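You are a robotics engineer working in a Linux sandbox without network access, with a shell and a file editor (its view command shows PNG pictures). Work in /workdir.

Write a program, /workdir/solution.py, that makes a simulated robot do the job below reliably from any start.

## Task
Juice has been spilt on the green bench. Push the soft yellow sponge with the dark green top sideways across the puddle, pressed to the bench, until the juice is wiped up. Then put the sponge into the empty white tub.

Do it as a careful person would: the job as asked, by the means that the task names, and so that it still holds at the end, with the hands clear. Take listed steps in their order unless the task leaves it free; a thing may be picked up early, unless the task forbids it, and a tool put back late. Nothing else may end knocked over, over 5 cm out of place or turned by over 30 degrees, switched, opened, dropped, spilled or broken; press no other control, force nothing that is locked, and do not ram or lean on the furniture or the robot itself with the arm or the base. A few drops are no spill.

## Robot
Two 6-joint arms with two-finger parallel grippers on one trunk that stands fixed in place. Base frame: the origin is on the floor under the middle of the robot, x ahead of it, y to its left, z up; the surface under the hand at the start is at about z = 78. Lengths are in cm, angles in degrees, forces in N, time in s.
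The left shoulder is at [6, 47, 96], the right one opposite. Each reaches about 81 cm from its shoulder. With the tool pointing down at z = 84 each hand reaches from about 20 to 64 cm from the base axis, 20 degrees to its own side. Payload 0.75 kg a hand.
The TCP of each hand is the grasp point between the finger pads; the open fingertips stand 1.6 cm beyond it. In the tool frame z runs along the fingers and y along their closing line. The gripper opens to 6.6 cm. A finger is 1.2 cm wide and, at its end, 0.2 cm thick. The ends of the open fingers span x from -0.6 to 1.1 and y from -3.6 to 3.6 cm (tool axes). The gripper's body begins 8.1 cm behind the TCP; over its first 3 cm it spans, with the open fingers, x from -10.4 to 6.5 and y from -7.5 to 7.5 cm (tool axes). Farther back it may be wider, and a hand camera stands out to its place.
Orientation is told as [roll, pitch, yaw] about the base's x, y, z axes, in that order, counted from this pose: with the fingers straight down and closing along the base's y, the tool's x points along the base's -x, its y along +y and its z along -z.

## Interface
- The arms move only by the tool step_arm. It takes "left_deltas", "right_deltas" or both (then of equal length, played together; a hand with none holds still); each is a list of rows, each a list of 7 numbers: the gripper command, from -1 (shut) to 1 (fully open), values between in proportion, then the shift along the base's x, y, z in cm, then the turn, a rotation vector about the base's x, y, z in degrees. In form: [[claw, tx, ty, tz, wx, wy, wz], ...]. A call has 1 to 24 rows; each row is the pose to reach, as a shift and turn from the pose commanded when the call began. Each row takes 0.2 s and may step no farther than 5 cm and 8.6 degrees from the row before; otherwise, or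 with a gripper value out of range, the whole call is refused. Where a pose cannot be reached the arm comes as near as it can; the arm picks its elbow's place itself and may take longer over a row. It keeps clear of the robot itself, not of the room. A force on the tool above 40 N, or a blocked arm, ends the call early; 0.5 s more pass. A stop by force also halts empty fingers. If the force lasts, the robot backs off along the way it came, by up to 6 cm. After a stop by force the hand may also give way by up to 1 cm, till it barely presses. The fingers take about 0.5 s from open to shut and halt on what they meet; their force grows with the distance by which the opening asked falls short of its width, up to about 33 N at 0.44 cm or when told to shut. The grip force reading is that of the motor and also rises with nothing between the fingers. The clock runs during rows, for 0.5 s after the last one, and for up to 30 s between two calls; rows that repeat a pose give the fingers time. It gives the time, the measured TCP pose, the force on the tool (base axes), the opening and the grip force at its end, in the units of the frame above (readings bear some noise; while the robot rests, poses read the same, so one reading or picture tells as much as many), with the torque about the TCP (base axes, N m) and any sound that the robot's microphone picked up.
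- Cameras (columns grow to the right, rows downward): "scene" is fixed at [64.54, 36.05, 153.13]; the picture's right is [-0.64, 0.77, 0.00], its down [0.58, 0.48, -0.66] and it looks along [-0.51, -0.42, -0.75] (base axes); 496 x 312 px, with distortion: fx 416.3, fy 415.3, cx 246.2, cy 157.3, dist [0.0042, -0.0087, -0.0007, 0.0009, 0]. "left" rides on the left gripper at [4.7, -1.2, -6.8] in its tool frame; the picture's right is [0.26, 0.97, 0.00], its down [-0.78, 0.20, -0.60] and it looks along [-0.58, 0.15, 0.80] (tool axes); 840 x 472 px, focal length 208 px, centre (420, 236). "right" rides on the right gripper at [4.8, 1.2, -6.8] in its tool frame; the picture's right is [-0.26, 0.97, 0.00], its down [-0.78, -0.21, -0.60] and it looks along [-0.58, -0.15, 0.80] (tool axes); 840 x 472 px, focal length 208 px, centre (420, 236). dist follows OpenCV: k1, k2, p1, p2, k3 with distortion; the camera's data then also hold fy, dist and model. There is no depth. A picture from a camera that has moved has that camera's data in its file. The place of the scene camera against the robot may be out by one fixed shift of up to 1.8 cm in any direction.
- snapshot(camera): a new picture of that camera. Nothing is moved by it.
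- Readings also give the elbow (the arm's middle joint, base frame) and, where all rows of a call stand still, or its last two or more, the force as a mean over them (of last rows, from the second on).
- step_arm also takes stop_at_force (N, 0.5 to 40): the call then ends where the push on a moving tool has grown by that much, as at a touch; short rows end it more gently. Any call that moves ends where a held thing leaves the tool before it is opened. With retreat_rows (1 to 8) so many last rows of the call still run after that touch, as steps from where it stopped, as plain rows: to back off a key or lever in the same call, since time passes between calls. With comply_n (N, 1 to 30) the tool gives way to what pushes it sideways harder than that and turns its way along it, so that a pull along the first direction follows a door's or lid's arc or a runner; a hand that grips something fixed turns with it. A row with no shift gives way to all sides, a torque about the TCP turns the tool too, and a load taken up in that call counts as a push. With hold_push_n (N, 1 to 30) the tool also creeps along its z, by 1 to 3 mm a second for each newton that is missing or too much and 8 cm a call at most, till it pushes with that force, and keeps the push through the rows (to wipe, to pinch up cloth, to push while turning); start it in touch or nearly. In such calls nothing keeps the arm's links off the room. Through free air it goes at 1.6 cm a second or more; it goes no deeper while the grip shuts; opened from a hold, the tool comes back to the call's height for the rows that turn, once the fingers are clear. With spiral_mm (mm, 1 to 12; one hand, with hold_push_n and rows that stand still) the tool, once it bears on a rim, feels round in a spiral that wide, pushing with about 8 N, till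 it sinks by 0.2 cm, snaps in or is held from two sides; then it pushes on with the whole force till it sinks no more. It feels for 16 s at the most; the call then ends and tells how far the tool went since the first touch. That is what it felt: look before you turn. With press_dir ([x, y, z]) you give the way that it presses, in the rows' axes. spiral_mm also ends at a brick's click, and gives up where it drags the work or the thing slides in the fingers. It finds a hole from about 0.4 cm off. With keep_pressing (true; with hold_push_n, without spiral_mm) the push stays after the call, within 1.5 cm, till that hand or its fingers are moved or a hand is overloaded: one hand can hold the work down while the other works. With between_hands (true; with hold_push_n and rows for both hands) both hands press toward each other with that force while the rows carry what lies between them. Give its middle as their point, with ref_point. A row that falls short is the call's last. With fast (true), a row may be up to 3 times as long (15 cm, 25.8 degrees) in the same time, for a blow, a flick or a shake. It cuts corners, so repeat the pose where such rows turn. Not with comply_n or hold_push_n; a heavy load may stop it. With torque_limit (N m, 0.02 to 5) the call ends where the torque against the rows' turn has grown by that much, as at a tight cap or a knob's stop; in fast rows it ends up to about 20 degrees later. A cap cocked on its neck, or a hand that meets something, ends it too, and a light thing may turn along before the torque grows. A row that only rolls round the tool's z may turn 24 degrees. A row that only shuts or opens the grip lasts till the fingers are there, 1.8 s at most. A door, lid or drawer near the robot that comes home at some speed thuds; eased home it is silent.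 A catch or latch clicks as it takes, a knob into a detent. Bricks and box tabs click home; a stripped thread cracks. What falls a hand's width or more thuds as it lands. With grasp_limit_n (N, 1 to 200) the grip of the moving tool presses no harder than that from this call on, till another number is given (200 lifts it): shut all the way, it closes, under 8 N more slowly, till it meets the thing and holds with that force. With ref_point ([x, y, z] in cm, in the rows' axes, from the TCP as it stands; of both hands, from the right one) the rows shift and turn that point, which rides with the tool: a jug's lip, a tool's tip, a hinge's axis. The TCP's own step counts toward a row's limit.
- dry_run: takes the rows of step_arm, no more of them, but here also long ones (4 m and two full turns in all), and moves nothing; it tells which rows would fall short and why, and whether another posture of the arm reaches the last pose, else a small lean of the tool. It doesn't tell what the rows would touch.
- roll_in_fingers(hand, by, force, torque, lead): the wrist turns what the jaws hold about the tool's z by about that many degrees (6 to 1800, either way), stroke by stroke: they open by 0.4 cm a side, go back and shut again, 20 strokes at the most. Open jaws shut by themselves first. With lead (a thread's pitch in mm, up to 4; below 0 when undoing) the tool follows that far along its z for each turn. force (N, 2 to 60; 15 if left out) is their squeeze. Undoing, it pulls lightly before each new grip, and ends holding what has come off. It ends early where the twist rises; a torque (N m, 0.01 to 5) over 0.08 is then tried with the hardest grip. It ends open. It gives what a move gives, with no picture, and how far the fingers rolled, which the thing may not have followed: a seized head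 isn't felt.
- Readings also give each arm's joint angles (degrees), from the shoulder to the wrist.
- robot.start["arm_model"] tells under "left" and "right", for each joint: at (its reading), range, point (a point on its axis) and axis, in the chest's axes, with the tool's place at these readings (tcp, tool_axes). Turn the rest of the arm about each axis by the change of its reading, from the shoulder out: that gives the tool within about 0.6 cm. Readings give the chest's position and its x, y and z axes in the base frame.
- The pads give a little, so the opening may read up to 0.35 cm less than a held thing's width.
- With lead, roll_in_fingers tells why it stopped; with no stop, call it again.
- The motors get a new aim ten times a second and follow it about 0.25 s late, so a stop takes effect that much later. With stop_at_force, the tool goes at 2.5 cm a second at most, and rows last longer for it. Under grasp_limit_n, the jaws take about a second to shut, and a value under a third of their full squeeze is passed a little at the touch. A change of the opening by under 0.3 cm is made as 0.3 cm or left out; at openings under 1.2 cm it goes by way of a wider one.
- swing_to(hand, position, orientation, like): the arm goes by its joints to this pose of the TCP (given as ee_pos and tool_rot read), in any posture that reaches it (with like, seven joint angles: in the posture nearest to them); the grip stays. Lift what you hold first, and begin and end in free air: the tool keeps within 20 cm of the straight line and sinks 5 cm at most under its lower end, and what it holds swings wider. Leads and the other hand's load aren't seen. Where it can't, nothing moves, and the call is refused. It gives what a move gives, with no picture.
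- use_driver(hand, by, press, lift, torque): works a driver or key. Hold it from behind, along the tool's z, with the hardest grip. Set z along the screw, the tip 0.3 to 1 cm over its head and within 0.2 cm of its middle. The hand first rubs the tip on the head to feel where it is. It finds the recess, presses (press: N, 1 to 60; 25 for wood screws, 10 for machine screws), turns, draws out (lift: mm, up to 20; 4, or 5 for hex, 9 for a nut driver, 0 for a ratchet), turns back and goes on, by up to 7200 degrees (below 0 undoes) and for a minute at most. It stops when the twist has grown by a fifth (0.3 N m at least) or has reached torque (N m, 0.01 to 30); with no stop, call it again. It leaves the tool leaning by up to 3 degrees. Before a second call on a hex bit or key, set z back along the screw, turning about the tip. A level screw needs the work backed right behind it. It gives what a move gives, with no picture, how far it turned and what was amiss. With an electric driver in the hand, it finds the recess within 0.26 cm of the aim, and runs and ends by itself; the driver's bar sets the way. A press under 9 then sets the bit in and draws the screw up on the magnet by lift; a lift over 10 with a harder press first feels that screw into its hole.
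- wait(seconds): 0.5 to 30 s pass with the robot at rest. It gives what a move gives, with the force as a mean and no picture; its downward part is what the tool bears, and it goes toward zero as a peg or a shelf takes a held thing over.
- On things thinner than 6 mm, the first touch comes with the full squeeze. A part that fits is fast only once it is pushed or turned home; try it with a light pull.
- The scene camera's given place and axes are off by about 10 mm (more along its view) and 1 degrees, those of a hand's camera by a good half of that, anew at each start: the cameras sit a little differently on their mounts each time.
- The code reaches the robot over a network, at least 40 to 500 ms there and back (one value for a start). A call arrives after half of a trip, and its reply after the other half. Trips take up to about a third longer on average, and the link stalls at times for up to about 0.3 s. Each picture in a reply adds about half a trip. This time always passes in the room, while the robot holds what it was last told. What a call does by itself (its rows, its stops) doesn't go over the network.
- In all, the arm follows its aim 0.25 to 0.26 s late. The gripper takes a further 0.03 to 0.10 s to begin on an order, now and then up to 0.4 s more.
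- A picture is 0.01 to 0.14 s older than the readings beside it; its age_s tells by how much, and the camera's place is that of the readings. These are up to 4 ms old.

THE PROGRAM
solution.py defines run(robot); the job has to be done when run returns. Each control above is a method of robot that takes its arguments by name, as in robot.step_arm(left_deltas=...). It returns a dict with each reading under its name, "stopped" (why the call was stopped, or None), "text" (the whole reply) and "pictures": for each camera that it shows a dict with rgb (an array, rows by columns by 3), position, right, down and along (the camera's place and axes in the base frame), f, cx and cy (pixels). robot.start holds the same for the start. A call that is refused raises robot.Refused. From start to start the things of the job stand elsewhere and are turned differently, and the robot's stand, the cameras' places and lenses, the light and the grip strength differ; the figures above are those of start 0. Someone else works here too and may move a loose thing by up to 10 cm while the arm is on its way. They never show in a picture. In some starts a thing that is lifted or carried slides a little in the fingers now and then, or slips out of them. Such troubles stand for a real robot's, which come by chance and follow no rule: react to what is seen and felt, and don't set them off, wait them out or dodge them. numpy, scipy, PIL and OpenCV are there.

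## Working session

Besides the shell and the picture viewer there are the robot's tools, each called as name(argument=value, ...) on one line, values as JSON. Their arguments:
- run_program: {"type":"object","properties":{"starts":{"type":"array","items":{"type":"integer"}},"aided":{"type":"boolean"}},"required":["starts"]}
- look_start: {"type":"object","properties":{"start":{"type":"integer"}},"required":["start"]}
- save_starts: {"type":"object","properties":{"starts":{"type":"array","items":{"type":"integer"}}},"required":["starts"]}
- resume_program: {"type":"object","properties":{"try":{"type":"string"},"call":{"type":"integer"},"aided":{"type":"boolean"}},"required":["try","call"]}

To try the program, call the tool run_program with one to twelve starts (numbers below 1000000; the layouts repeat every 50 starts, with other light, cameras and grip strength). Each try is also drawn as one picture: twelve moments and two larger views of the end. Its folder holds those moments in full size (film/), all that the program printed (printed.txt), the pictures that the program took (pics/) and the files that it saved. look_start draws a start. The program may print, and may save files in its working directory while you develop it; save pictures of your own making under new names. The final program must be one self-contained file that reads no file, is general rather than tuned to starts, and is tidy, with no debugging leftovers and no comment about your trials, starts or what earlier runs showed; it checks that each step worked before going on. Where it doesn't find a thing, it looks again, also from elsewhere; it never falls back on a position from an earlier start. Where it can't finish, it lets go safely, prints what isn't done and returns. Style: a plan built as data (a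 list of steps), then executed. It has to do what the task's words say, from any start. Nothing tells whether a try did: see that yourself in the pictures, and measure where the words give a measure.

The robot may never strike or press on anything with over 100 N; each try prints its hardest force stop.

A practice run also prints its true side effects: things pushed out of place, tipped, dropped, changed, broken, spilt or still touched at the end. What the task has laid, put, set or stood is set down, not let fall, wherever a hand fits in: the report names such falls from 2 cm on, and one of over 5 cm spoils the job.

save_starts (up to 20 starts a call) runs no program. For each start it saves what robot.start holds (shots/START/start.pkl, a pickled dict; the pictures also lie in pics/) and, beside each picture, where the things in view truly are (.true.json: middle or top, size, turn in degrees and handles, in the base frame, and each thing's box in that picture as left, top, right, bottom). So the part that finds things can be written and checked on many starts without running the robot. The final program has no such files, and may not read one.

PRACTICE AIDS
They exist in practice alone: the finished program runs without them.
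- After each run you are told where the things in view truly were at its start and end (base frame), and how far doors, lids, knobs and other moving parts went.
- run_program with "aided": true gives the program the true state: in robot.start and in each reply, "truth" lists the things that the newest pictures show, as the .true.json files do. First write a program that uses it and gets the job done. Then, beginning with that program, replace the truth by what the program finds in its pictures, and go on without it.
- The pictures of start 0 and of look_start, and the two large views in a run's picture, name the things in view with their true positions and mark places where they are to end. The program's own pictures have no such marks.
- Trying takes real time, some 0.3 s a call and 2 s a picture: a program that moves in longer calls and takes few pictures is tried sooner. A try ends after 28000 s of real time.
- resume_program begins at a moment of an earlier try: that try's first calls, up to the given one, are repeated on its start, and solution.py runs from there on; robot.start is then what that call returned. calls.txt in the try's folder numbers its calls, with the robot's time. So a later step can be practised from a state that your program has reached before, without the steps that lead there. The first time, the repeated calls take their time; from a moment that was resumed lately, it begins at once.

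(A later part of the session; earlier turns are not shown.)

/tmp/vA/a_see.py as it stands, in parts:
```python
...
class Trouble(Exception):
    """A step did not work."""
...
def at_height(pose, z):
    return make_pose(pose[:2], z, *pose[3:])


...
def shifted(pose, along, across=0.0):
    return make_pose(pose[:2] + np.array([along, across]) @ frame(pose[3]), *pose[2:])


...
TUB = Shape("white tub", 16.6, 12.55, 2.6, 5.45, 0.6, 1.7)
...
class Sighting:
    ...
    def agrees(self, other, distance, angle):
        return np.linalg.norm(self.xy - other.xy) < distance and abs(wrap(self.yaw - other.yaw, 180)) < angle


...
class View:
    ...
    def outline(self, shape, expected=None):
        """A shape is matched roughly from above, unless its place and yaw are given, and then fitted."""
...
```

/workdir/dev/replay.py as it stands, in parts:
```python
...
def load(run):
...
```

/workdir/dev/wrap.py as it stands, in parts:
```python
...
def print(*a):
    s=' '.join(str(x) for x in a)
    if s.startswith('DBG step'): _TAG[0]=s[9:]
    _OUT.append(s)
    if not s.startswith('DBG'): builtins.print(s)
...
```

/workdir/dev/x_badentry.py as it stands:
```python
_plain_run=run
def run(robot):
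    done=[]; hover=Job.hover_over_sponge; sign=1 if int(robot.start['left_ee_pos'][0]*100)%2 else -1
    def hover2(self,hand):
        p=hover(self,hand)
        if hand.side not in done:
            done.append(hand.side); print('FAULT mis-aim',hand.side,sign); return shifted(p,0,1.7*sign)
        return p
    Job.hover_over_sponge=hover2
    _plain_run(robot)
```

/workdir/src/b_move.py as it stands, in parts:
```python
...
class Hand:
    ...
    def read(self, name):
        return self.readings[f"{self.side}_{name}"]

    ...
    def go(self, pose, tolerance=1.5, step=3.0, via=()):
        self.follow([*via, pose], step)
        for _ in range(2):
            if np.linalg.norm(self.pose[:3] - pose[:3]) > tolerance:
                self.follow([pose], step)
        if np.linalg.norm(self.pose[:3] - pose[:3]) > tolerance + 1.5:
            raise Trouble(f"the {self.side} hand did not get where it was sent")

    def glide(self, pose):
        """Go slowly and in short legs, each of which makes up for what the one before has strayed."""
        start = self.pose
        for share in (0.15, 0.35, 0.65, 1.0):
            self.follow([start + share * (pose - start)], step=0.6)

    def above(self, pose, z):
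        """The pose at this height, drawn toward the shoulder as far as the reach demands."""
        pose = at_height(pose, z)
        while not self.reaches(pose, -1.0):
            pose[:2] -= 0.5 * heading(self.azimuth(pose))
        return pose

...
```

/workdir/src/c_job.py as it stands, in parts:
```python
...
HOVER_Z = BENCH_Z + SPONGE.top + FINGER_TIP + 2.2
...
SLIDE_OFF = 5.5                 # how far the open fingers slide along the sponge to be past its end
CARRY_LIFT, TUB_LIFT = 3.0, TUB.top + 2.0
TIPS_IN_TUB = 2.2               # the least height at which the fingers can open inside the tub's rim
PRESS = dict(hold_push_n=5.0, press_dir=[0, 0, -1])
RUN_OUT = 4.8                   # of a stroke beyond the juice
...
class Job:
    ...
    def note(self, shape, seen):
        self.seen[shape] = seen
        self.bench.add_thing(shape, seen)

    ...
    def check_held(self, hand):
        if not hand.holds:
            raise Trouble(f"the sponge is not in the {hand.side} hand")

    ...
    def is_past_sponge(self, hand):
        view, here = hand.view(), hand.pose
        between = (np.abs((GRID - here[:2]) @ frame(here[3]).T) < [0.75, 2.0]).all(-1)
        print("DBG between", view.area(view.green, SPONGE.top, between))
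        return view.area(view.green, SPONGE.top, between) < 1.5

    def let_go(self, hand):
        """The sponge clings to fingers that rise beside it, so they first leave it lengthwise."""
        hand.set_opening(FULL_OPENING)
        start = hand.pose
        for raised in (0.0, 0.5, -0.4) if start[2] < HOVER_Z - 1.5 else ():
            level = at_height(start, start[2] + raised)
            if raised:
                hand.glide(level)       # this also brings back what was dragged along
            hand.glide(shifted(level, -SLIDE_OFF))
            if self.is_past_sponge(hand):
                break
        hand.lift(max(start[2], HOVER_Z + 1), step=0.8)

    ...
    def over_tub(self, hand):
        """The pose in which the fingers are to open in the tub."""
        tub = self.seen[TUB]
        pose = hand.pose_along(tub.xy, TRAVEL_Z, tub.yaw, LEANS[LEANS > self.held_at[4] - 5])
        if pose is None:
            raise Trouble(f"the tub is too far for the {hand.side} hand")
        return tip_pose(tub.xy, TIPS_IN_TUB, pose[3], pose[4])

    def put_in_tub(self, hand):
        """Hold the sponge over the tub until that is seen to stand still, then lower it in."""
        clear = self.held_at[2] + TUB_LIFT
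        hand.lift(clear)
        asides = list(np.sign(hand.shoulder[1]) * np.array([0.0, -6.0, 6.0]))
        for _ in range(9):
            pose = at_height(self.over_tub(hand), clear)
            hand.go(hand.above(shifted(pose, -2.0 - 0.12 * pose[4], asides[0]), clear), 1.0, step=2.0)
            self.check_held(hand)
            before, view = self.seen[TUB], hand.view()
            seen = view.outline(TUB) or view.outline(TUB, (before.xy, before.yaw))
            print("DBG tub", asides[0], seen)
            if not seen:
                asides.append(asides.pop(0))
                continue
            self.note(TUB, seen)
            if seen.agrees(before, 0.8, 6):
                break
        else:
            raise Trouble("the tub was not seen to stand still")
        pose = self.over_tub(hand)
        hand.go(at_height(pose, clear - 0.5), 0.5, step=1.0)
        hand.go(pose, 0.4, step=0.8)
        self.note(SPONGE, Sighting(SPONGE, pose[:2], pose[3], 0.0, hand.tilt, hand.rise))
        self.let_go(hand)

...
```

View /workdir/dev/m0.png

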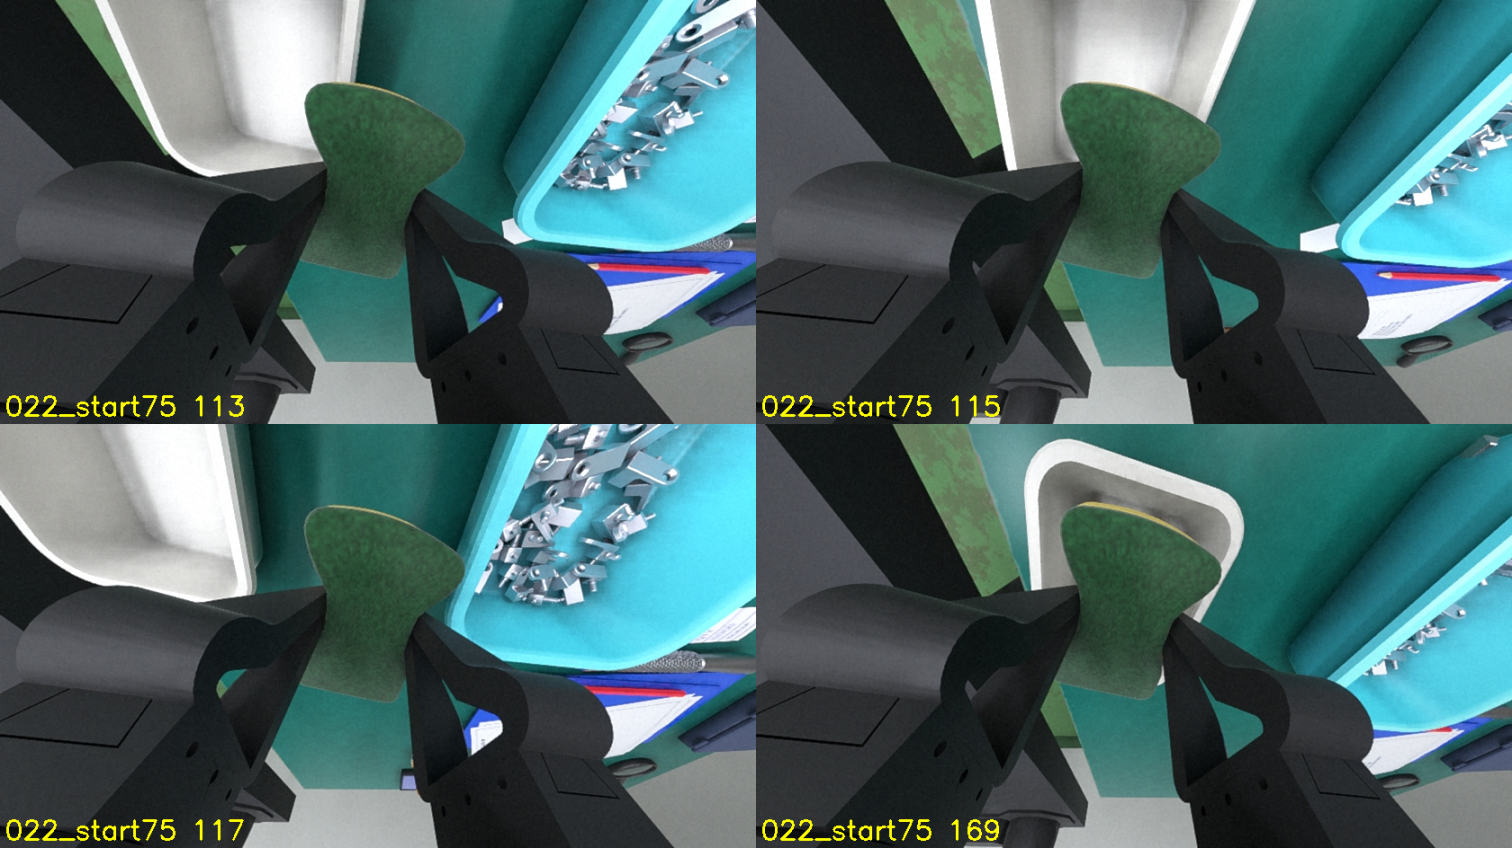

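```bash
cd /workdir && cat dev/replay.py; python3 - <<'EOF'
import re
p='/workdir/src/c_job.py'; s=open(p).read()
old=s[s.index('        asides = list('):s.index('        else:\n            raise Trouble("the tub was not seen to stand still")')]
new='''        vantage = 0
        for _ in range(12):
            pose, (along, outward) = at_height(self.over_tub(hand), clear), TUB_VANTAGES[vantage % len(TUB_VANTAGES)]
            pose = shifted(pose, along - 0.12 * pose[4], outward * np.sign(hand.shoulder[1]))
            hand.go(hand.above(pose, clear), 1.0, step=2.0)
            self.check_held(hand)
            before, view = self.seen[TUB], hand.view()
            seen = view.outline(TUB) or view.outline(TUB, (before.xy, before.yaw))
            print("DBG tub", vantage, seen and (seen.xy, seen.yaw, seen.coverage))
            if not seen:
                vantage += 1
                continue
            self.note(TUB, seen)
            if seen.agrees(before, 0.8, 6):
                break
            if not seen.agrees(before, 3, 20):
                vantage = 0
'''
s=s.replace(old,new)
s=s.replace('''PRESS = dict(''','''TUB_VANTAGES = [(-2, 0), (-9, -3), (-2, -6), (-2, 6), (-9, 5), (3, 0)]    # along and across the tub, to see it from
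PRESS = dict(''',1)
open(p,'w').write(s)
EOF
cat > dev/mkresume.py <<'EOF'
"""mkresume.py RUN CALL 'python overrides' [badentry]: a build that replays RUN's log up to CALL, then goes on live"""
import sys,subprocess
run,call,over=sys.argv[1],int(sys.argv[2]),sys.argv[3]
extra=open('/workdir/dev/x_badentry.py').read() if 'badentry' in sys.argv else ''
extra+=f'''
{over}
_inner=run
class _Replay:
    def __init__(s,r):
        import pickle
        s.r=r; s.L=pickle.load(open('/workdir/runs/{run}/log.pkl','rb')); s.start=s.L[0][3]; s.Refused=r.Refused; s.n=0
    def _next(s,snap):
        s.n+=1
        if s.n>{call}: return None
        x=dict(s.L[s.n][3]); assert (s.L[s.n][1] is None)==snap,('diverged',s.n)
        if snap: x['pictures']={{c:dict(p,rgb=cv2.imdecode(p['rgb'],1)) for c,p in x['pictures'].items()}}
        if s.n=={call}: print('DBG LIVE')
        return x
    def snapshot(s,camera): return s._next(True) or s.r.snapshot(camera=camera)
    def step_arm(s,**k): return s._next(False) or s.r.step_arm(**k)
def run(robot): _inner(_Replay(robot))
'''
open('/workdir/dev/x_resume.py','w').write(extra)
subprocess.run(['python3','/workdir/dev/build.py','debug','/workdir/dev/x_resume.py'])
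EOF
python3 dev/mkresume.py 022_start75 113 'TIPS_IN_TUB=2.7' badentry
```

```text
# replays the pictures of a run through the current perception: python3 dev/replay.py run [side]
import sys,pickle,numpy as np,cv2
np.set_printoptions(suppress=True,linewidth=200,precision=2)
G={}; exec(''.join(open(f'/workdir/src/{n}.py').read()+'\n' for n in('a_see','b_move','c_job')),G)
class R: pass
def load(run):
    L=pickle.load(open(f'/workdir/runs/{run}/log.pkl','rb')); r=R(); r.start=L[0][3]; rd=dict(r.start); H={s:G['Hand'](r,s,rd) for s in('left','right')}
    for tag,k,n,x in L[1:]:
        if k is not None:
            rd.update(x)
            for s in H:
                if s+'_deltas' in k: H[s].opening=round((k[s+'_deltas'][-1][0]+1)*3.3,3)
            continue
        for c,p in x['pictures'].items():
            yield tag,n,c,H.get(c),dict(p,rgb=cv2.imdecode(p['rgb'],1)),{t['name']:t for t in x.get('truth') or []}
if __name__=='__main__':
    for tag,n,c,h,p,T in load(sys.argv[1]):
        if h is None or (len(sys.argv)>2 and c!=sys.argv[2]): continue
        v=h.view(p)
        for sh,name in((G['SPONGE'],'sponge'),(G['TUB'],'spare tub')):
            s=v.find(sh)
            if s: 
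                near=np.linalg.norm(s.xy-v.tcp[:2])<8
                print(n,c[0],name[:6],'tcp',v.tcp,'err',s.xy-T[name]['centre'][:2] if name in T else s.xy,'yaw %.0f cov %.2f'%(s.yaw,s.coverage),'tilt',s.tilt,'rise %.2f'%s.rise,'mount',h.mount)
                if near and h.opening==6.6: h.learn(s)
1146 lines
```

resume_program(try="022_start75", call=113, aided=true)

```text
start 75: the program ran to its end; ended at 216 s after 19 calls; force stops 0; side effects: none; picture: runs/023_start75/film.png
truly, at the start (base frame, cm): sponge middle [34.9, -26.4, 79.6]; spare tub middle [38.9, 14.2, 80.7], turned 75.0 degrees; rubber stamp middle [54.0, -25.0, 81.9], turned -90.0 degrees; hinge lug middle [55.8, 21.1, 80.1], turned -62.0 degrees; hinge lug middle [59.0, 12.7, 79.5], turned 93.0 degrees; hinge lug middle [58.1, 17.5, 80.3], turned -43.0 degrees; hinge lug middle [58.4, 16.6, 79.4], turned 1.0 degrees; hinge lug middle [59.0, 13.2, 79.8], turned 178.0 degrees; hinge lug middle [59.7, 14.8, 79.8], turned 20.0 degrees; hinge lug middle [56.8, 20.2, 78.5], turned -178.0 degrees; white paper scrap middle [59.5, 4.5, 78.1], its own corners [[63.5, 3.6, 78.0], [61.4, 8.2, 78.0], [55.5, 5.4, 78.0], [57.6, 0.9, 78.0]], 100% lying open; hinge lug middle [60.5, 12.3, 79.7], turned 99.0 degrees; hinge lug middle [56.0, 24.5, 80.0], turned 118.0 degrees; hinge lug middle [58.9, 17.6, 78.6], turned 169.0 degrees; ink pad middle [54.6, -39.0, 78.9], turned 90.0 degrees; hinge lug middle [56.5, 23.0, 78.6], turned 100.0 degrees
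truly, at the end (base frame, cm): sponge middle [32.5, 20.7, 80.0]; spare tub middle [32.8, 21.5, 80.7], turned 76.0 degrees; rubber stamp middle [54.0, -25.0, 81.9], turned -90.0 degrees; ink pad middle [54.6, -39.0, 78.9], turned 90.0 degrees; hinge lug middle [56.0, 24.5, 80.0], turned 118.0 degrees; hinge lug middle [55.8, 21.1, 80.1], turned -62.0 degrees; ink pad lid middle [62.0, -39.0, 79.5], turned to 180.0 degrees (shut 0.0, open 180.0); hinge lug middle [56.4, 25.0, 79.2], turned -140.0 degrees; hinge lug middle [56.5, 23.0, 78.6], turned 100.0 degrees; hinge lug middle [59.0, 25.8, 79.8], turned -39.0 degrees; turquoise parts tub middle [59.7, 20.8, 81.7], turned 82.0 degrees; hinge lug middle [58.4, 20.8, 79.2], turned -86.0 degrees; hinge lug middle [60.0, 24.4, 79.4], turned -65.0 degrees; hinge lug middle [60.1, 26.3, 79.2], turned -72.0 degrees; hinge lug middle [60.7, 27.4, 79.7], turned 171.0 degrees; hinge lug middle [59.4, 20.1, 79.2], turned -164.0 degrees
truly, parts that move: ink pad lid turns from 0 (shut) to 180 (open) degrees: 180 at the start, 180 to 180 on the way, 180 at the end
FAULT mis-aim right -1
Could not take the sponge: the fingers did not get round the sponge.
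FAULT mis-aim left -1
Could not take the sponge up: the fingers did not get round the sponge.
The juice is wiped up and the sponge is in the tub.
```

```bash
cd /workdir && sed -n '/DBG LIVE/,$p' runs/023_start75/trace.txt | sed 's/corners.*//' | cut -c1-150 | grep -v "snap"; python3 dev/mkresume.py 022_start12 117 'TIPS_IN_TUB=2.7' badentry
```

```text
DBG LIVE
DBG tub 0 None
  #1 t184.8 l n4 d[-0.86  7.77 -0.86] -> [38.86, 23.57, 88.49] rot [-0.9, -1.7, -107.4] F [12.4, -10.6, -1.2] w 3.65 g 7.0   
      true sponge [38.7, 23.0, 87.2] top 89.0 
      true tub [32.8, 21.5, 80.7] yaw 76.0
      true sponge [38.6, 23.0, 87.2] top 89.0 
      true tub [32.8, 21.5, 80.7] yaw 76.0
DBG tub 1 (array([35.85, 22.53]), np.float64(164.61025143457704), 0.3333333333333333)
  #3 t189.3 l n14 d[-5.06 -0.67 -0.39] -> [34.03, 23.02, 88.42] rot [1.4, 1.4, -15.5] F [11.4, -8.4, -4.1] w 3.65 g 7.0   
      true sponge [34.8, 22.9, 87.1] top 89.0 
      true tub [32.8, 21.5, 80.7] yaw 76.0
      true sponge [34.7, 22.9, 87.1] top 89.0 
      true tub [32.8, 21.5, 80.7] yaw 76.0
DBG tub 0 (array([32.9 , 21.22]), np.float64(74.71660639915417), 0.5277777777777778)
  #5 t193.5 l n13 d[-0.68  0.21 -0.4 ] -> [33.13, 23.21, 88.21] rot [-2.5, -1.7, -104.7] F [3.4, -3.1, -3.4] w 3.65 g 7.3   
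      true sponge [33.0, 22.6, 86.9] top 88.7 
      true tub [32.8, 21.5, 80.7] yaw 76.0
      true sponge [32.9, 22.7, 86.9] top 88.7 
      true tub [32.8, 21.5, 80.7] yaw 76.0
DBG tub 0 (array([32.74, 21.18]), np.float64(75.04832414191223), 0.5555555555555556)
  #7 t195.6 l n3 d[-0.05 -2.32 -1.09] -> [32.91, 21.17, 87.71] rot [-0.9, -0.5, -105.0] F [-9.1, 9.3, 1.4] w 3.65 g 7.5   
      true sponge [32.8, 20.6, 86.4] top 88.2 
      true tub [32.8, 21.5, 80.7] yaw 76.0
  #8 t197.9 l n7 d[-0.76  0.37 -5.81] -> [32.58, 21.05, 82.31] rot [-1.0, -0.8, -105.3] F [2.9, -2.8, 5.8] w 3.65 g 7.3   
      true sponge [32.4, 20.5, 81.0] top 82.8 
      true tub [32.8, 21.5, 80.7] yaw 76.0
  #9 t200.8 l n3 d[0. 0. 0.] -> [32.52, 21.06, 82.24] rot [-1.2, -1.0, -105.5] F [-0.8, -0.9, 0.2] w 6.61 g 0.0   
      true sponge [32.5, 20.7, 80.0] top 81.6 
      true tub [32.8, 21.5, 80.7] yaw 76.0
  #10 t202.1 l n2 d[0.63 0.67 1.02] -> [32.79, 21.97, 82.08] rot [-1.5, -0.8, -105.0] F [10.2, -11.1, -4.6] w 6.61 g 0.1   
      true sponge [32.5, 20.7, 80.0] top 81.6 
      true tub [32.8, 21.5, 80.7] yaw 76.0
  #11 t203.3 l n2 d[0.24 0.94 0.16] -> [33.05, 22.92, 82.32] rot [-0.9, -1.2, -105.7] F [10.7, -10.5, -3.8] w 6.58 g 0.0   
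      true sponge [32.5, 20.7, 80.0] top 81.6 
      true tub [32.8, 21.5, 80.7] yaw 76.0
  #12 t204.8 l n3 d[ 0.43  1.6  -0.09] -> [33.47, 24.51, 82.26] rot [-1.2, -1.1, -105.4] F [10.6, -9.7, -4.2] w 6.58 g 0.0   
      true sponge [32.5, 20.7, 80.0] top 81.6 
      true tub [32.8, 21.5, 80.7] yaw 76.0
  #13 t206.4 l n4 d[ 0.53  1.87 -0.03] -> [33.99, 26.27, 82.34] rot [-1.0, -1.1, -105.4] F [11.6, -9.2, -4.5] w 6.58 g 0.0   
      true sponge [32.5, 20.7, 80.0] top 81.6 
      true tub [32.8, 21.5, 80.7] yaw 76.0
      true sponge [32.5, 20.7, 80.0] top 81.6 
      true tub [32.8, 21.5, 80.7] yaw 76.0
DBG between 0.0
  #15 t208.8 l n5 d[ 0.32 -0.18  3.97] -> [34.1, 26.3, 85.87] rot [-1.2, -1.0, -105.5] F [-2.4, 0.8, -9.5] w 6.58 g 0.1   
      true sponge [32.5, 20.7, 80.0] top 81.6 
      true tub [32.8, 21.5, 80.7] yaw 76.0
DBG step check that the sponge is in the tub
  #16 t211.9 l n11 d[-0.87 -5.83 11.11] -> [33.56, 20.38, 97.94] rot [0.6, 1.4, -44.3] F [-10.2, 11.0, -5.5] w 6.58 g 0.0   
      true sponge [32.5, 20.7, 80.0] top 81.6 
      true tub [32.8, 21.5, 80.7] yaw 76.0
      true sponge [32.5, 20.7, 80.0] top 81.6 
      true tub [32.8, 21.5, 80.7] yaw 76.0
DBG sight white tub Sighting(shape=Shape(name='white tub', length=16.6, width=12.55, corner=2.6, top=5.45, skirt=0.6, band=1.7), xy=array([32.91, 21.3
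      true sponge [32.5, 20.7, 80.0] top 81.6 
      true tub [32.8, 21.5, 80.7] yaw 76.0
DBG in tub 54.52661 0.0
DBG step withdraw
  #19 t215.4 l n7 d[-2.08 10.91  3.96] -> [31.91, 30.78, 101.69] rot [-0.8, 1.1, 0.1] F [11.3, -7.1, 3.1] w 6.58 g 0.0   
      true sponge [32.5, 20.7, 80.0] top 81.6 
      true tub [32.8, 21.5, 80.7] yaw 76.0
The juice is wiped up and the sponge is in the tub.
1146 lines
```

resume_program(try="022_start12", call=117, aided=true)

```text
start 12: the program ran to its end; ended at 174 s after 15 calls; force stops 0; side effects: none; picture: runs/024_start12/film.png
truly, at the start (base frame, cm): sponge middle [36.8, -31.7, 79.6]; spare tub middle [44.6, 6.6, 80.7], turned 4.0 degrees; ink pad middle [59.6, -39.0, 78.9], turned 90.0 degrees; rubber stamp middle [59.0, -25.0, 81.9], turned -90.0 degrees; ink pad lid middle [67.0, -39.0, 79.5], turned to 180.0 degrees (shut 0.0, open 180.0); hinge lug middle [60.8, 21.1, 80.1], turned -62.0 degrees; hinge lug middle [64.0, 13.1, 79.8], turned 178.0 degrees; white paper scrap middle [64.5, 4.5, 78.1], its own corners [[68.5, 3.6, 78.0], [66.4, 8.1, 78.0], [60.5, 5.4, 78.0], [62.6, 0.9, 78.0]], 100% lying open; hinge lug middle [64.7, 14.7, 79.8], turned 20.0 degrees; hinge lug middle [63.9, 17.6, 78.6], turned 169.0 degrees; turquoise parts tub middle [64.7, 20.8, 81.7], turned 82.0 degrees; hinge lug middle [63.8, 19.7, 79.6], turned -165.0 degrees; hinge lug middle [67.2, 13.5, 78.5], turned 28.0 degrees; hinge lug middle [64.4, 20.1, 79.2], turned -164.0 degrees; hinge lug middle [68.1, 11.8, 78.6], turned 111.0 degrees; hinge lug middle [68.3, 13.0, 79.4], turned 173.0 degrees
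truly, at the end (base frame, cm): sponge middle [44.8, 6.6, 80.0]; spare tub middle [44.6, 6.6, 80.7], turned 4.0 degrees; rubber stamp middle [59.0, -25.0, 81.9], turned -90.0 degrees; hinge lug middle [61.0, 29.8, 78.9], turned -92.0 degrees; hinge lug middle [61.0, 24.5, 80.0], turned 118.0 degrees; ink pad middle [59.6, -39.0, 78.9], turned 90.0 degrees; hinge lug middle [61.5, 23.0, 78.6], turned 100.0 degrees; hinge lug middle [63.6, 28.5, 78.5], turned -130.0 degrees; hinge lug middle [64.1, 25.8, 79.8], turned -39.0 degrees; hinge lug middle [61.8, 20.2, 78.5], turned -178.0 degrees; turquoise parts tub middle [64.7, 20.8, 81.7], turned 82.0 degrees; hinge lug middle [65.1, 26.3, 79.2], turned -72.0 degrees; hinge lug middle [65.0, 24.4, 79.4], turned -65.0 degrees; hinge lug middle [65.6, 29.2, 79.8], turned -125.0 degrees; hinge lug middle [63.4, 20.8, 79.2], turned -86.0 degrees; hinge lug middle [65.7, 27.4, 79.7], turned 171.0 degrees
truly, parts that move: ink pad lid turns from 0 (shut) to 180 (open) degrees: 180 at the start, 180 to 180 on the way, 180 at the end
FAULT mis-aim right -1
Could not take the sponge: the fingers did not get round the sponge.
FAULT mis-aim left -1
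Could not take the sponge up: the fingers did not get round the sponge.
The juice is wiped up and the sponge is in the tub.
```

```bash
cd /workdir && sed -n '/DBG LIVE/,/DBG step check/p' runs/024_start12/trace.txt | sed 's/corners.*//' | cut -c1-150 | grep -v "snap" | grep -v "true tub"
```

```text
DBG LIVE
DBG tub 0 (array([44.78,  6.7 ]), np.float64(6.874533171879431), 0.5555555555555556)
  #1 t154.8 l n4 d[ 2.83  1.02 -0.99] -> [44.36, 6.54, 88.45] rot [-2.1, -5.5, 7.2] F [-17.0, 18.1, -1.6] w 3.95 g 5.7   
      true sponge [45.1, 6.7, 86.8] top 89.1 
  #2 t155.7 l n1 d[ 0.38  0.14 -0.54] -> [44.83, 6.6, 88.22] rot [-2.3, -6.2, 6.8] F [-2.6, 2.6, 3.4] w 3.95 g 6.2   
      true sponge [45.6, 6.8, 86.6] top 88.9 
  #3 t158.0 l n8 d[-0.63  0.33 -6.3 ] -> [44.41, 7.14, 82.04] rot [-1.1, -5.1, 7.2] F [2.4, -2.4, 5.8] w 3.95 g 6.4   
      true sponge [45.2, 7.3, 80.5] top 82.7 
  #4 t158.8 l n1 d[ 0.29 -0.85  0.8 ] -> [44.56, 6.63, 82.4] rot [-1.7, -5.5, 7.2] F [-16.1, 17.6, 1.3] w 3.95 g 7.2   
      true sponge [45.3, 6.8, 80.8] top 83.1 
  #5 t161.0 l n3 d[0. 0. 0.] -> [44.56, 6.46, 82.36] rot [-1.9, -5.6, 7.0] F [-4.6, 5.9, 2.6] w 6.59 g 0.0   
      true sponge [45.2, 6.6, 80.0] top 81.6 
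  #6 t162.2 l n2 d[-0.85 -0.14  1.1 ] -> [43.49, 6.6, 81.46] rot [-0.9, -4.8, 7.0] F [18.0, -20.2, -4.2] w 6.59 g 0.1   
      true sponge [45.0, 6.8, 80.0] top 81.6 
  #7 t163.4 l n3 d[-0.82 -0.33  0.9 ] -> [42.8, 6.32, 82.26] rot [-1.6, -5.7, 6.9] F [18.3, -20.4, -3.7] w 6.59 g 0.0   
      true sponge [44.9, 6.7, 80.0] top 81.6 
  #8 t164.8 l n4 d[-1.82 -0.29  0.09] -> [40.96, 5.93, 82.41] rot [-1.6, -5.7, 6.7] F [16.4, -19.5, -3.9] w 6.59 g 0.0   
      true sponge [44.8, 6.6, 80.0] top 81.6 
  #9 t166.3 l n4 d[-1.88 -0.12 -0.06] -> [39.21, 5.78, 82.44] rot [-1.9, -5.7, 7.2] F [12.9, -17.3, -5.6] w 6.59 g 0.0   
      true sponge [44.8, 6.6, 80.0] top 81.6 
      true sponge [44.8, 6.6, 80.0] top 81.6 
DBG between 0.0
  #11 t168.2 l n5 d[ 0.1  -0.21  4.1 ] -> [39.1, 5.71, 86.24] rot [-1.9, -5.4, 7.1] F [0.2, 0.2, -9.7] w 6.59 g 0.1   
      true sponge [44.8, 6.6, 80.0] top 81.6 
DBG step check that the sponge is in the tub
```

```bash
cd /workdir && python3 - <<'EOF'
p='/workdir/src/c_job.py'; s=open(p).read()
old=s[s.index('        for raised in (0.0, 0.5, -0.4)'):s.index('            if self.is_past_sponge(hand):')]
new='''        for back, raised in SLIDE_STAGES if start[2] < HOVER_Z - 1.5 else ():
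            hand.glide(at_height(shifted(start, -back), start[2] + raised))
'''
s=s.replace(old,new)
s=s.replace('''CARRY_LIFT, TUB_LIFT''','''SLIDE_STAGES = [(SLIDE_OFF, 0.0), (SLIDE_OFF + 1.8, 0.3), (0.0, 0.0)]   # the last brings back what was dragged along
CARRY_LIFT, TUB_LIFT''',1)
s=s.replace("TIPS_IN_TUB = 2.2               # the least height at which the fingers can open inside the tub's rim","TIPS_IN_TUB = 2.7               # the height at which the open fingers keep clear of the tub's rim")
open(p,'w').write(s)
EOF
cat dev/x_faults.py; python3 dev/build.py debug dev/x_faults.py && timeout 500 python3 dev/fake.py 13 | tail -5
```

```text
FAULTS={(32.78, 13.5, 105.62): 'slip_wipe', (32.72, 13.69, 105.98): 'slip_tub', (27.86, 8.2, 109.42): 'tub_fwd', (28.43, 5.98, 108.61): 'tub_side', (32.96, 13.07, 102.04): 'sponge_off', (26.94, 10.82, 107.33): 'slip_relay', (37.51, 18.52, 102.13): 'poor_wipe', (33.02, 12.63, 102.1): 'slip_tub2'}

_plain_run=run
def run(robot):
    fault=min(FAULTS.items(),key=lambda kv:np.linalg.norm(np.array(kv[0])-robot.start['left_ee_pos']))[1]; print('FAULT',fault); done=[]
    follow=Hand.follow
    def slipping(self,waypoints,step=3.0,**o):
        goal=waypoints[-1]; here=self.pose
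        tag={'slip_wipe':'wipe','slip_relay':'set the','slip_tub':'put the','slip_tub2':'put the'}.get(fault)
        if tag and not done and _TAG[0].startswith(tag) and self.holds and not o and np.linalg.norm(goal[:2]-here[:2])>6:
            done.append(1); share={'slip_tub':0.62,'slip_tub2':0.8}.get(fault,0.5)
            mid=(waypoints[1] if len(waypoints)==3 else here+share*(goal-here))
            follow(self,[mid],step); w=self.opening
            for op in (6.6,6.6,w,w): robot.step_arm(**{self.side+'_deltas':[[2*op/6.6-1,0,0,0,0,0,0]]*2})
            waypoints=[goal]
        return follow(self,waypoints,step,**o)
    Hand.follow=slipping
    over=Job.over_tub
    def over_tub(self,hand):
        if fault.startswith('tub_') and not done:
            done.append(1); p=over(self,hand); t=self.seen[TUB]
            t.xy=t.xy-(9.5*heading(p[3]) if fault=='tub_fwd' else 9*heading(p[3]-70))
        return over(self,hand)
    Job.over_tub=over_tub
    hover=Job.hover_over_sponge
    def hover2(self,hand):
        if fault=='sponge_off' and hand.side not in done:
            done.append(hand.side); self.seen[SPONGE].xy=self.seen[SPONGE].xy+(np.array([4,-9]) if hand.side=='right' else np.array([-7,4]))
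        return hover(self,hand)
    Job.hover_over_sponge=hover2
    lanes=Job.lanes
    def lanes2(self,yaw):
        L=lanes(self,yaw)
        if fault=='poor_wipe' and not done: done.append(1); return [L[0]-5.5*heading(yaw)]
        return L
    Job.lanes=lanes2
    _plain_run(robot)
1154 lines
FAULT slip_tub
The juice is wiped up and the sponge is in the tub.
13 100.70000000000003 [ 34.87  19.28 -69.  ] [ 34.3  19.5 -69. ]
```

run_program(starts=[50,53,54,56,58,60,65,66])

```text
start 50: the program ran to its end; ended at 172 s after 122 calls; force stops 0; side effects: none; picture: runs/025_start50/film.png
truly, at the start (base frame, cm): sponge middle [36.5, -14.4, 79.6]; spare tub middle [35.2, 17.9, 80.7], turned 39.0 degrees; hinge lug middle [57.9, 18.1, 79.2], turned -18.0 degrees; hinge lug middle [59.0, 17.7, 79.5], turned 93.0 degrees; hinge lug middle [58.1, 22.5, 80.3], turned -43.0 degrees; hinge lug middle [58.4, 21.6, 79.4], turned 1.0 degrees; hinge lug middle [59.0, 18.2, 79.8], turned 178.0 degrees; hinge lug middle [59.6, 19.8, 79.8], turned 20.0 degrees; turquoise parts tub middle [59.7, 25.8, 81.7], turned 82.0 degrees; hinge lug middle [60.5, 17.3, 79.7], turned 99.0 degrees; hinge lug middle [58.9, 22.6, 78.6], turned 169.0 degrees; white paper scrap middle [59.5, 9.5, 78.1], its own corners [[63.5, 8.6, 78.0], [61.4, 13.2, 78.0], [55.5, 10.4, 78.0], [57.6, 5.9, 78.0]], 100% lying open; rubber stamp middle [54.0, -20.0, 81.9], turned -90.0 degrees; hinge lug middle [58.8, 24.7, 79.6], turned -165.0 degrees; hinge lug middle [58.4, 25.8, 79.2], turned -86.0 degrees; hinge lug middle [59.4, 25.1, 79.2], turned -164.0 degrees
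truly, at the end (base frame, cm): sponge middle [35.3, 18.5, 80.0]; spare tub middle [34.9, 18.1, 80.7], turned 39.0 degrees; rubber stamp middle [54.0, -20.0, 81.9], turned -90.0 degrees; ink pad middle [54.6, -34.0, 78.9], turned 90.0 degrees; turquoise parts tub middle [59.7, 25.8, 81.7], turned 82.0 degrees; hinge lug middle [60.1, 31.3, 79.2], turned -72.0 degrees; hinge lug middle [57.9, 18.1, 79.2], turned -18.0 degrees; hinge lug middle [60.7, 32.4, 79.7], turned 171.0 degrees; hinge lug middle [60.5, 34.2, 79.8], turned -125.0 degrees; hinge lug middle [59.6, 19.8, 79.8], turned 20.0 degrees; hinge lug middle [59.0, 18.2, 79.8], turned 178.0 degrees; hinge lug middle [59.0, 17.7, 79.5], turned 93.0 degrees; ink pad lid middle [62.0, -34.0, 79.5], turned to 180.0 degrees (shut 0.0, open 180.0); hinge lug middle [60.5, 17.3, 79.7], turned 99.0 degrees; hinge lug middle [62.2, 18.5, 78.5], turned 28.0 degrees; hinge lug middle [63.1, 20.2, 79.4], turned 167.0 degrees
truly, parts that move: ink pad lid turns from 0 (shut) to 180 (open) degrees: 180 at the start, 180 to 180 on the way, 180 at the end
FAULT slip_wipe
Could not wipe the juice up: the sponge is not in the right hand.
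The juice is wiped up and the sponge is in the tub.

start 53: the program ran to its end; ended at 163 s after 129 calls; force stops 0; side effects: none; picture: runs/025_start53/film.png
truly, at the start (base frame, cm): sponge middle [32.5, -23.6, 79.6]; spare tub middle [35.2, 18.0, 80.7], turned 163.0 degrees; hinge lug middle [54.2, 19.3, 79.8], turned 56.0 degrees; rubber stamp middle [54.0, -20.0, 81.9], turned -90.0 degrees; hinge lug middle [54.2, 21.0, 79.4], turned -39.0 degrees; hinge lug middle [54.8, 25.5, 79.2], turned 116.0 degrees; hinge lug middle [55.8, 20.7, 79.2], turned 178.0 degrees; hinge lug middle [55.7, 22.9, 79.2], turned 125.0 degrees; hinge lug middle [55.8, 26.1, 80.1], turned -62.0 degrees; hinge lug middle [57.9, 18.1, 79.2], turned -18.0 degrees; hinge lug middle [54.7, 27.3, 78.6], turned -112.0 degrees; hinge lug middle [59.0, 17.7, 79.5], turned 93.0 degrees; hinge lug middle [58.1, 22.4, 80.3], turned -43.0 degrees; hinge lug middle [58.4, 21.5, 79.4], turned 1.0 degrees; hinge lug middle [59.0, 18.1, 79.8], turned 178.0 degrees; hinge lug middle [56.8, 25.2, 78.5], turned -178.0 degrees
truly, at the end (base frame, cm): sponge middle [36.0, 17.9, 80.0]; spare tub middle [35.2, 18.0, 80.7], turned 163.0 degrees; hinge lug middle [54.2, 30.0, 79.7], turned 165.0 degrees; ink pad middle [54.6, -34.0, 78.9], turned 90.0 degrees; rubber stamp middle [54.0, -20.0, 81.9], turned -90.0 degrees; hinge lug middle [54.7, 27.3, 78.6], turned -112.0 degrees; hinge lug middle [54.8, 25.5, 79.2], turned 116.0 degrees; hinge lug middle [55.8, 26.1, 80.1], turned -62.0 degrees; hinge lug middle [56.0, 29.5, 80.0], turned 118.0 degrees; hinge lug middle [55.6, 31.7, 79.9], turned -76.0 degrees; hinge lug middle [56.0, 34.8, 78.9], turned -92.0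 degrees; hinge lug middle [54.2, 21.0, 79.4], turned -39.0 degrees; hinge lug middle [54.2, 19.3, 79.8], turned 56.0 degrees; hinge lug middle [56.5, 28.0, 78.6], turned 100.0 degrees; hinge lug middle [56.4, 30.0, 79.2], turned -140.0 degrees; hinge lug middle [56.8, 25.2, 78.5], turned -178.0 degrees
truly, parts that move: ink pad lid turns from 0 (shut) to 180 (open) degrees: 180 at the start, 180 to 180 on the way, 180 at the end
FAULT slip_tub
Could not put the sponge into the tub: the sponge is not in the left hand.
The juice is wiped up and the sponge is in the tub.

start 54: the program ran to its end; ended at 153 s after 100 calls; force stops 0; side effects: none; picture: runs/025_start54/film.png
truly, at the start (base frame, cm): sponge middle [34.2, -20.3, 79.6]; spare tub middle [37.4, 18.7, 80.7], turned -129.0 degrees; rubber stamp middle [54.0, -20.0, 81.9], turned -90.0 degrees; ink pad middle [54.6, -34.0, 78.9], turned 90.0 degrees
truly, at the end (base frame, cm): sponge middle [36.7, 17.6, 80.0]; spare tub middle [37.4, 18.7, 80.7], turned -129.0 degrees; rubber stamp middle [54.0, -20.0, 81.9], turned -90.0 degrees; ink pad middle [54.6, -34.0, 78.9], turned 90.0 degrees; turquoise parts tub middle [59.7, 25.8, 81.7], turned 82.0 degrees; hinge lug middle [59.0, 30.8, 79.8], turned -39.0 degrees; hinge lug middle [58.5, 33.6, 78.5], turned -130.0 degrees; hinge lug middle [58.4, 25.8, 79.2], turned -86.0 degrees; hinge lug middle [59.4, 25.1, 79.2], turned -164.0 degrees; hinge lug middle [60.0, 29.4, 79.4], turned -65.0 degrees; hinge lug middle [60.1, 31.3, 79.2], turned -72.0 degrees; hinge lug middle [57.9, 18.1, 79.2], turned -18.0 degrees; hinge lug middle [60.7, 32.4, 79.7], turned 171.0 degrees; hinge lug middle [60.5, 34.2, 79.8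], turned -125.0 degrees; hinge lug middle [59.6, 19.8, 79.8], turned 20.0 degrees; hinge lug middle [59.0, 18.2, 79.8], turned 178.0 degrees
truly, parts that move: ink pad lid turns from 0 (shut) to 180 (open) degrees: 180 at the start, 180 to 180 on the way, 180 at the end
FAULT tub_fwd
The juice is wiped up and the sponge is in the tub.

start 56: the program ran to its end; ended at 129 s after 103 calls; force stops 0; side effects: none; picture: runs/025_start56/film.png
truly, at the start (base frame, cm): sponge middle [31.4, -21.3, 79.6]; spare tub middle [35.5, 15.6, 80.7], turned -93.0 degrees; rubber stamp middle [54.0, -25.0, 81.9], turned -90.0 degrees; hinge lug middle [58.1, 17.4, 80.3], turned -43.0 degrees; hinge lug middle [58.4, 16.5, 79.4], turned 1.0 degrees; hinge lug middle [59.0, 13.1, 79.8], turned 178.0 degrees; white paper scrap middle [59.5, 4.5, 78.1], its own corners [[63.5, 3.6, 78.0], [61.4, 8.1, 78.0], [55.5, 5.4, 78.0], [57.6, 0.9, 78.0]], 100% lying open; hinge lug middle [59.7, 14.7, 79.8], turned 20.0 degrees; hinge lug middle [58.9, 17.6, 78.6], turned 169.0 degrees; turquoise parts tub middle [59.7, 20.8, 81.7], turned 82.0 degrees; hinge lug middle [58.8, 19.7, 79.6], turned -165.0 degrees
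truly, at the end (base frame, cm): sponge middle [35.4, 14.8, 80.0]; spare tub middle [35.5, 15.6, 80.7], turned -93.0 degrees; rubber stamp middle [54.0, -25.0, 81.9], turned -90.0 degrees; hinge lug middle [56.0, 24.5, 80.0], turned 118.0 degrees; ink pad middle [54.6, -39.0, 78.9], turned 90.0 degrees; hinge lug middle [58.6, 28.5, 78.5], turned -130.0 degrees; turquoise parts tub middle [59.7, 20.8, 81.7], turned 82.0 degrees; hinge lug middle [60.1, 26.3, 79.2], turned -72.0 degrees; hinge lug middle [60.6, 29.2, 79.8], turned -125.0 degrees; hinge lug middle [60.7, 27.4, 79.7], turned 171.0 degrees; hinge lug middle [58.4, 16.5, 79.4], turned 1.0 degrees; hinge lug middle [57.9, 13.1, 79.2], turned -18.0 degrees; hinge lug middle [59.7, 44.6, 79.3], turned 98.0 degrees; hinge lug middle [59.7, 14.7, 79.8], turned 20.0 degrees; hinge lug middle [63.1, 40.8, 79.2], turned 4.0 degrees; hinge lug middle [60.9, 41.8, 79.0], turned 142.0 degrees
truly, parts that move: ink pad lid turns from 0 (shut) to 180 (open) degrees: 180 at the start, 180 to 180 on the way, 180 at the end
FAULT tub_side
The juice is wiped up and the sponge is in the tub.

start 58: the program ran to its end; ended at 129 s after 99 calls; force stops 0; side effects: none; picture: runs/025_start58/film.png
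truly, at the start (base frame, cm): sponge middle [38.9, -12.7, 79.6]; spare tub middle [36.9, 13.3, 80.7], turned -144.0 degrees; hinge lug middle [59.2, 16.0, 79.4], turned -39.0 degrees; hinge lug middle [59.8, 20.5, 79.2], turned 116.0 degrees; rubber stamp middle [59.0, -25.0, 81.9], turned -90.0 degrees; hinge lug middle [60.8, 21.1, 80.1], turned -62.0 degrees; hinge lug middle [59.7, 22.3, 78.6], turned -112.0 degrees; hinge lug middle [60.7, 17.9, 79.2], turned 125.0 degrees; hinge lug middle [59.2, 25.0, 79.7], turned 165.0 degrees; hinge lug middle [61.0, 24.5, 80.0], turned 118.0 degrees; hinge lug middle [63.1, 17.4, 80.3], turned -43.0 degrees; hinge lug middle [61.8, 20.2, 78.5], turned -178.0 degrees; hinge lug middle [63.4, 16.5, 79.4], turned 1.0 degrees; hinge lug middle [61.5, 23.0, 78.6], turned 100.0 degrees; hinge lug middle [60.6, 26.7, 79.9], turned -76.0 degrees; turquoise parts tub middle [64.7, 20.8, 81.7], turned 82.0 degrees
truly, at the end (base frame, cm): sponge middle [37.2, 13.8, 80.0]; spare tub middle [36.8, 13.3, 80.7], turned -145.0 degrees; rubber stamp middle [59.0, -25.0, 81.9], turned -90.0 degrees; hinge lug middle [59.2, 25.0, 79.7], turned 165.0 degrees; hinge lug middle [61.0, 29.8, 78.9], turned -92.0 degrees; hinge lug middle [59.7, 22.3, 78.6], turned -112.0 degrees; hinge lug middle [60.6, 26.7, 79.9], turned -76.0 degrees; hinge lug middle [61.0, 24.5, 80.0], turned 118.0 degrees; hinge lug middle [60.8, 21.1, 80.1], turned -62.0 degrees; hinge lug middle [59.8, 20.5, 79.2], turned 116.0 degrees; ink pad middle [59.6, -39.0, 78.9], turned 90.0 degrees; hinge lug middle [61.4, 25.0, 79.2], turned -140.0 degrees; hinge lug middle [61.5, 23.0, 78.6], turned 100.0 degrees; hinge lug middle [59.2, 16.0, 79.4], turned -39.0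 degrees; hinge lug middle [63.6, 28.5, 78.5], turned -130.0 degrees; hinge lug middle [64.1, 25.8, 79.8], turned -39.0 degrees
truly, parts that move: ink pad lid turns from 0 (shut) to 180 (open) degrees: 180 at the start, 180 to 180 on the way, 180 at the end
FAULT sponge_off
The juice is wiped up and the sponge is in the tub.

start 60: the program ran to its end; ended at 252 s after 144 calls; force stops 0; side effects: none; picture: runs/025_start60/film.png
truly, at the start (base frame, cm): sponge middle [33.9, -17.8, 79.6]; spare tub middle [35.9, 17.0, 80.7], turned 47.0 degrees; rubber stamp middle [54.0, -25.0, 81.9], turned -90.0 degrees; ink pad middle [54.6, -39.0, 78.9], turned 90.0 degrees; hinge lug middle [54.8, 20.5, 79.2], turned 116.0 degrees; hinge lug middle [55.8, 21.1, 80.1], turned -62.0 degrees; hinge lug middle [58.1, 17.4, 80.3], turned -43.0 degrees; hinge lug middle [56.0, 24.5, 80.0], turned 118.0 degrees; ink pad lid middle [62.0, -39.0, 79.5], turned to 180.0 degrees (shut 0.0, open 180.0); hinge lug middle [59.0, 12.7, 79.5], turned 93.0 degrees; hinge lug middle [56.8, 20.2, 78.5], turned -178.0 degrees; hinge lug middle [56.5, 23.0, 78.6], turned 100.0 degrees; hinge lug middle [59.0, 13.1, 79.8], turned 178.0 degrees; hinge lug middle [59.7, 14.7, 79.8], turned 20.0 degrees; turquoise parts tub middle [59.7, 20.8, 81.7], turned 82.0 degrees; hinge lug middle [58.9, 17.6, 78.6], turned 169.0 degrees
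truly, at the end (base frame, cm): sponge middle [35.5, 15.8, 80.0]; spare tub middle [36.0, 17.0, 80.7], turned 48.0 degrees; rubber stamp middle [54.0, -25.0, 81.9], turned -90.0 degrees; hinge lug middle [56.0, 24.5, 80.0], turned 118.0 degrees; hinge lug middle [56.5, 23.0, 78.6], turned 100.0 degrees; ink pad middle [54.6, -39.0, 78.9], turned 90.0 degrees; hinge lug middle [58.6, 28.5, 78.5], turned -130.0 degrees; hinge lug middle [59.1, 25.8, 79.8], turned -39.0 degrees; turquoise parts tub middle [59.7, 20.8, 81.7], turned 82.0 degrees; hinge lug middle [60.0, 24.4, 79.4], turned -65.0 degrees; hinge lug middle [58.4, 20.8, 79.2], turned -86.0 degrees; hinge lug middle [60.1, 26.3, 79.2], turned -72.0 degrees; hinge lug middle [58.1, 17.4, 80.3], turned -43.0 degrees; hinge lug middle [60.6, 29.2, 79.8], turned -125.0 degrees; hinge lug middle [60.7, 27.4, 79.7], turned 171.0 degrees; hinge lug middle [59.4, 20.1, 79.2], turned -164.0 degrees
truly, parts that move: ink pad lid turns from 0 (shut) to 180 (open) degrees: 180 at the start, 180 to 180 on the way, 180 at the end
FAULT slip_relay
Could not set the sponge down: the sponge is not in the right hand.
The juice is wiped up and the sponge is in the tub.

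start 65: the program ran to its end; ended at 199 s after 133 calls; force stops 0; side effects: none; picture: runs/025_start65/film.png
truly, at the start (base frame, cm): sponge middle [32.2, -15.9, 79.6]; spare tub middle [31.7, 14.6, 80.7], turned -67.0 degrees; hinge lug middle [54.2, 19.3, 79.8], turned 56.0 degrees; hinge lug middle [54.2, 21.0, 79.4], turned -39.0 degrees; hinge lug middle [54.8, 25.5, 79.2], turned 116.0 degrees; hinge lug middle [55.8, 26.1, 80.1], turned -62.0 degrees; hinge lug middle [55.7, 22.9, 79.2], turned 125.0 degrees; hinge lug middle [55.8, 20.7, 79.2], turned 178.0 degrees; hinge lug middle [54.7, 27.3, 78.6], turned -112.0 degrees; hinge lug middle [58.1, 22.4, 80.3], turned -43.0 degrees; hinge lug middle [54.2, 30.0, 79.7], turned 165.0 degrees; hinge lug middle [57.9, 18.1, 79.2], turned -18.0 degrees; hinge lug middle [56.0, 29.5, 80.0], turned 118.0 degrees; hinge lug middle [56.8, 25.2, 78.5], turned -178.0 degrees; hinge lug middle [58.4, 21.5, 79.4], turned 1.0 degrees; hinge lug middle [59.0, 17.7, 79.5], turned 93.0 degrees
truly, at the end (base frame, cm): sponge middle [32.0, 14.4, 80.0]; spare tub middle [31.7, 14.6, 80.7], turned -67.0 degrees; hinge lug middle [54.2, 30.0, 79.7], turned 165.0 degrees; hinge lug middle [54.7, 27.3, 78.6], turned -112.0 degrees; hinge lug middle [54.8, 25.5, 79.2], turned 116.0 degrees; hinge lug middle [55.8, 26.1, 80.1], turned -62.0 degrees; hinge lug middle [56.0, 29.5, 80.0], turned 118.0 degrees; hinge lug middle [56.0, 34.8, 78.9], turned -92.0 degrees; hinge lug middle [55.6, 31.7, 79.9], turned -76.0 degrees; rubber stamp middle [54.0, -20.0, 81.9], turned -90.0 degrees; hinge lug middle [54.2, 21.0, 79.4], turned -39.0 degrees; ink pad middle [54.6, -34.0, 78.9], turned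 90.0 degrees; hinge lug middle [54.2, 19.3, 79.8], turned 56.0 degrees; hinge lug middle [56.5, 28.0, 78.6], turned 100.0 degrees; hinge lug middle [56.4, 30.0, 79.2], turned -140.0 degrees; hinge lug middle [55.7, 22.9, 79.2], turned 125.0 degrees
truly, parts that move: ink pad lid turns from 0 (shut) to 180 (open) degrees: 180 at the start, 180 to 180 on the way, 180 at the end
FAULT poor_wipe
Could not check that the bench is dry: some juice is left.
The juice is wiped up and the sponge is in the tub.

start 66: the program ran to its end; ended at 160 s after 97 calls; force stops 0; side effects: none; picture: runs/025_start66/film.png
truly, at the start (base frame, cm): sponge middle [37.2, -24.1, 79.6]; spare tub middle [32.1, 16.6, 80.7], turned -55.0 degrees; hinge lug middle [54.2, 14.4, 79.8], turned 56.0 degrees; hinge lug middle [54.4, 13.1, 78.6], turned 59.0 degrees; hinge lug middle [54.2, 16.0, 79.4], turned -39.0 degrees; hinge lug middle [54.8, 20.5, 79.2], turned 116.0 degrees; hinge lug middle [55.8, 21.1, 80.1], turned -62.0 degrees; hinge lug middle [55.7, 17.9, 79.2], turned 125.0 degrees; hinge lug middle [55.8, 15.7, 79.2], turned 178.0 degrees; hinge lug middle [57.9, 13.1, 79.2], turned -18.0 degrees; hinge lug middle [58.1, 17.5, 80.3], turned -43.0 degrees; hinge lug middle [58.4, 16.6, 79.4], turned 1.0 degrees; hinge lug middle [59.0, 12.7, 79.5], turned 93.0 degrees; hinge lug middle [59.0, 13.2, 79.8], turned 178.0 degrees; hinge lug middle [59.7, 14.8, 79.8], turned 20.0 degrees; turquoise parts tub middle [59.7, 20.8, 81.7], turned 82.0 degrees
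truly, at the end (base frame, cm): sponge middle [32.1, 15.1, 80.0]; spare tub middle [32.1, 16.6, 80.7], turned -55.0 degrees; rubber stamp middle [54.0, -25.0, 81.9], turned -90.0 degrees; ink pad middle [54.6, -39.0, 78.9], turned 90.0 degrees; hinge lug middle [56.0, 29.8, 78.9], turned -92.0 degrees; hinge lug middle [55.8, 21.1, 80.1], turned -62.0 degrees; hinge lug middle [54.8, 20.5, 79.2], turned 116.0 degrees; hinge lug middle [54.2, 16.0, 79.4], turned -39.0 degrees; hinge lug middle [54.2, 14.4, 79.8], turned 56.0 degrees; hinge lug middle [55.7, 17.9, 79.2], turned 125.0 degrees; turquoise parts tub middle [59.7, 20.8, 81.7], turned 82.0 degrees; hinge lug middle [58.1, 17.5, 80.3], turned -43.0 degrees; hinge lug middle [54.4, 13.1, 78.6], turned 59.0 degrees; hinge lug middle [55.8, 15.7, 79.2], turned 178.0 degrees; hinge lug middle [60.5, 29.2, 79.8], turned -125.0 degrees; hinge lug middle [60.7, 27.4, 79.7], turned 171.0 degrees
truly, parts that move: ink pad lid turns from 0 (shut) to 180 (open) degrees: 180 at the start, 180 to 180 on the way, 180 at the end
FAULT slip_tub2
Could not put the sponge into the tub: the sponge is not in the left hand.
The juice is wiped up and the sponge is in the tub.
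```

```bash
cd /workdir && python3 dev/tubslide.py | grep ^025; cat > dev/ends.py <<'EOF'
"""ends.py RUNPREFIX...: first and last scene frames side by side"""
import sys,glob,cv2,numpy as np
runs=[r for p in sys.argv[1:] for r in sorted(glob.glob(f'/workdir/runs/{p}*'))]
ims=[]
for r in runs:
    f=sorted(glob.glob(r+'/film/*.png'))
    for g in (f[0],f[-1]):
        im=cv2.resize(cv2.imread(g),(496,312))[60:,:]; cv2.putText(im,r.split('/')[-1]+' '+g.split('_')[-1][:-4],(4,16),0,0.55,(0,255,255),2); ims.append(im)
while len(ims)%4: ims.append(np.zeros_like(ims[0]))
cv2.imwrite('/workdir/dev/m0.png',np.vstack([np.hstack(ims[k:k+4]) for k in range(0,len(ims),4)]))
EOF
python3 dev/ends.py 025_
```

```text
(no output)
```

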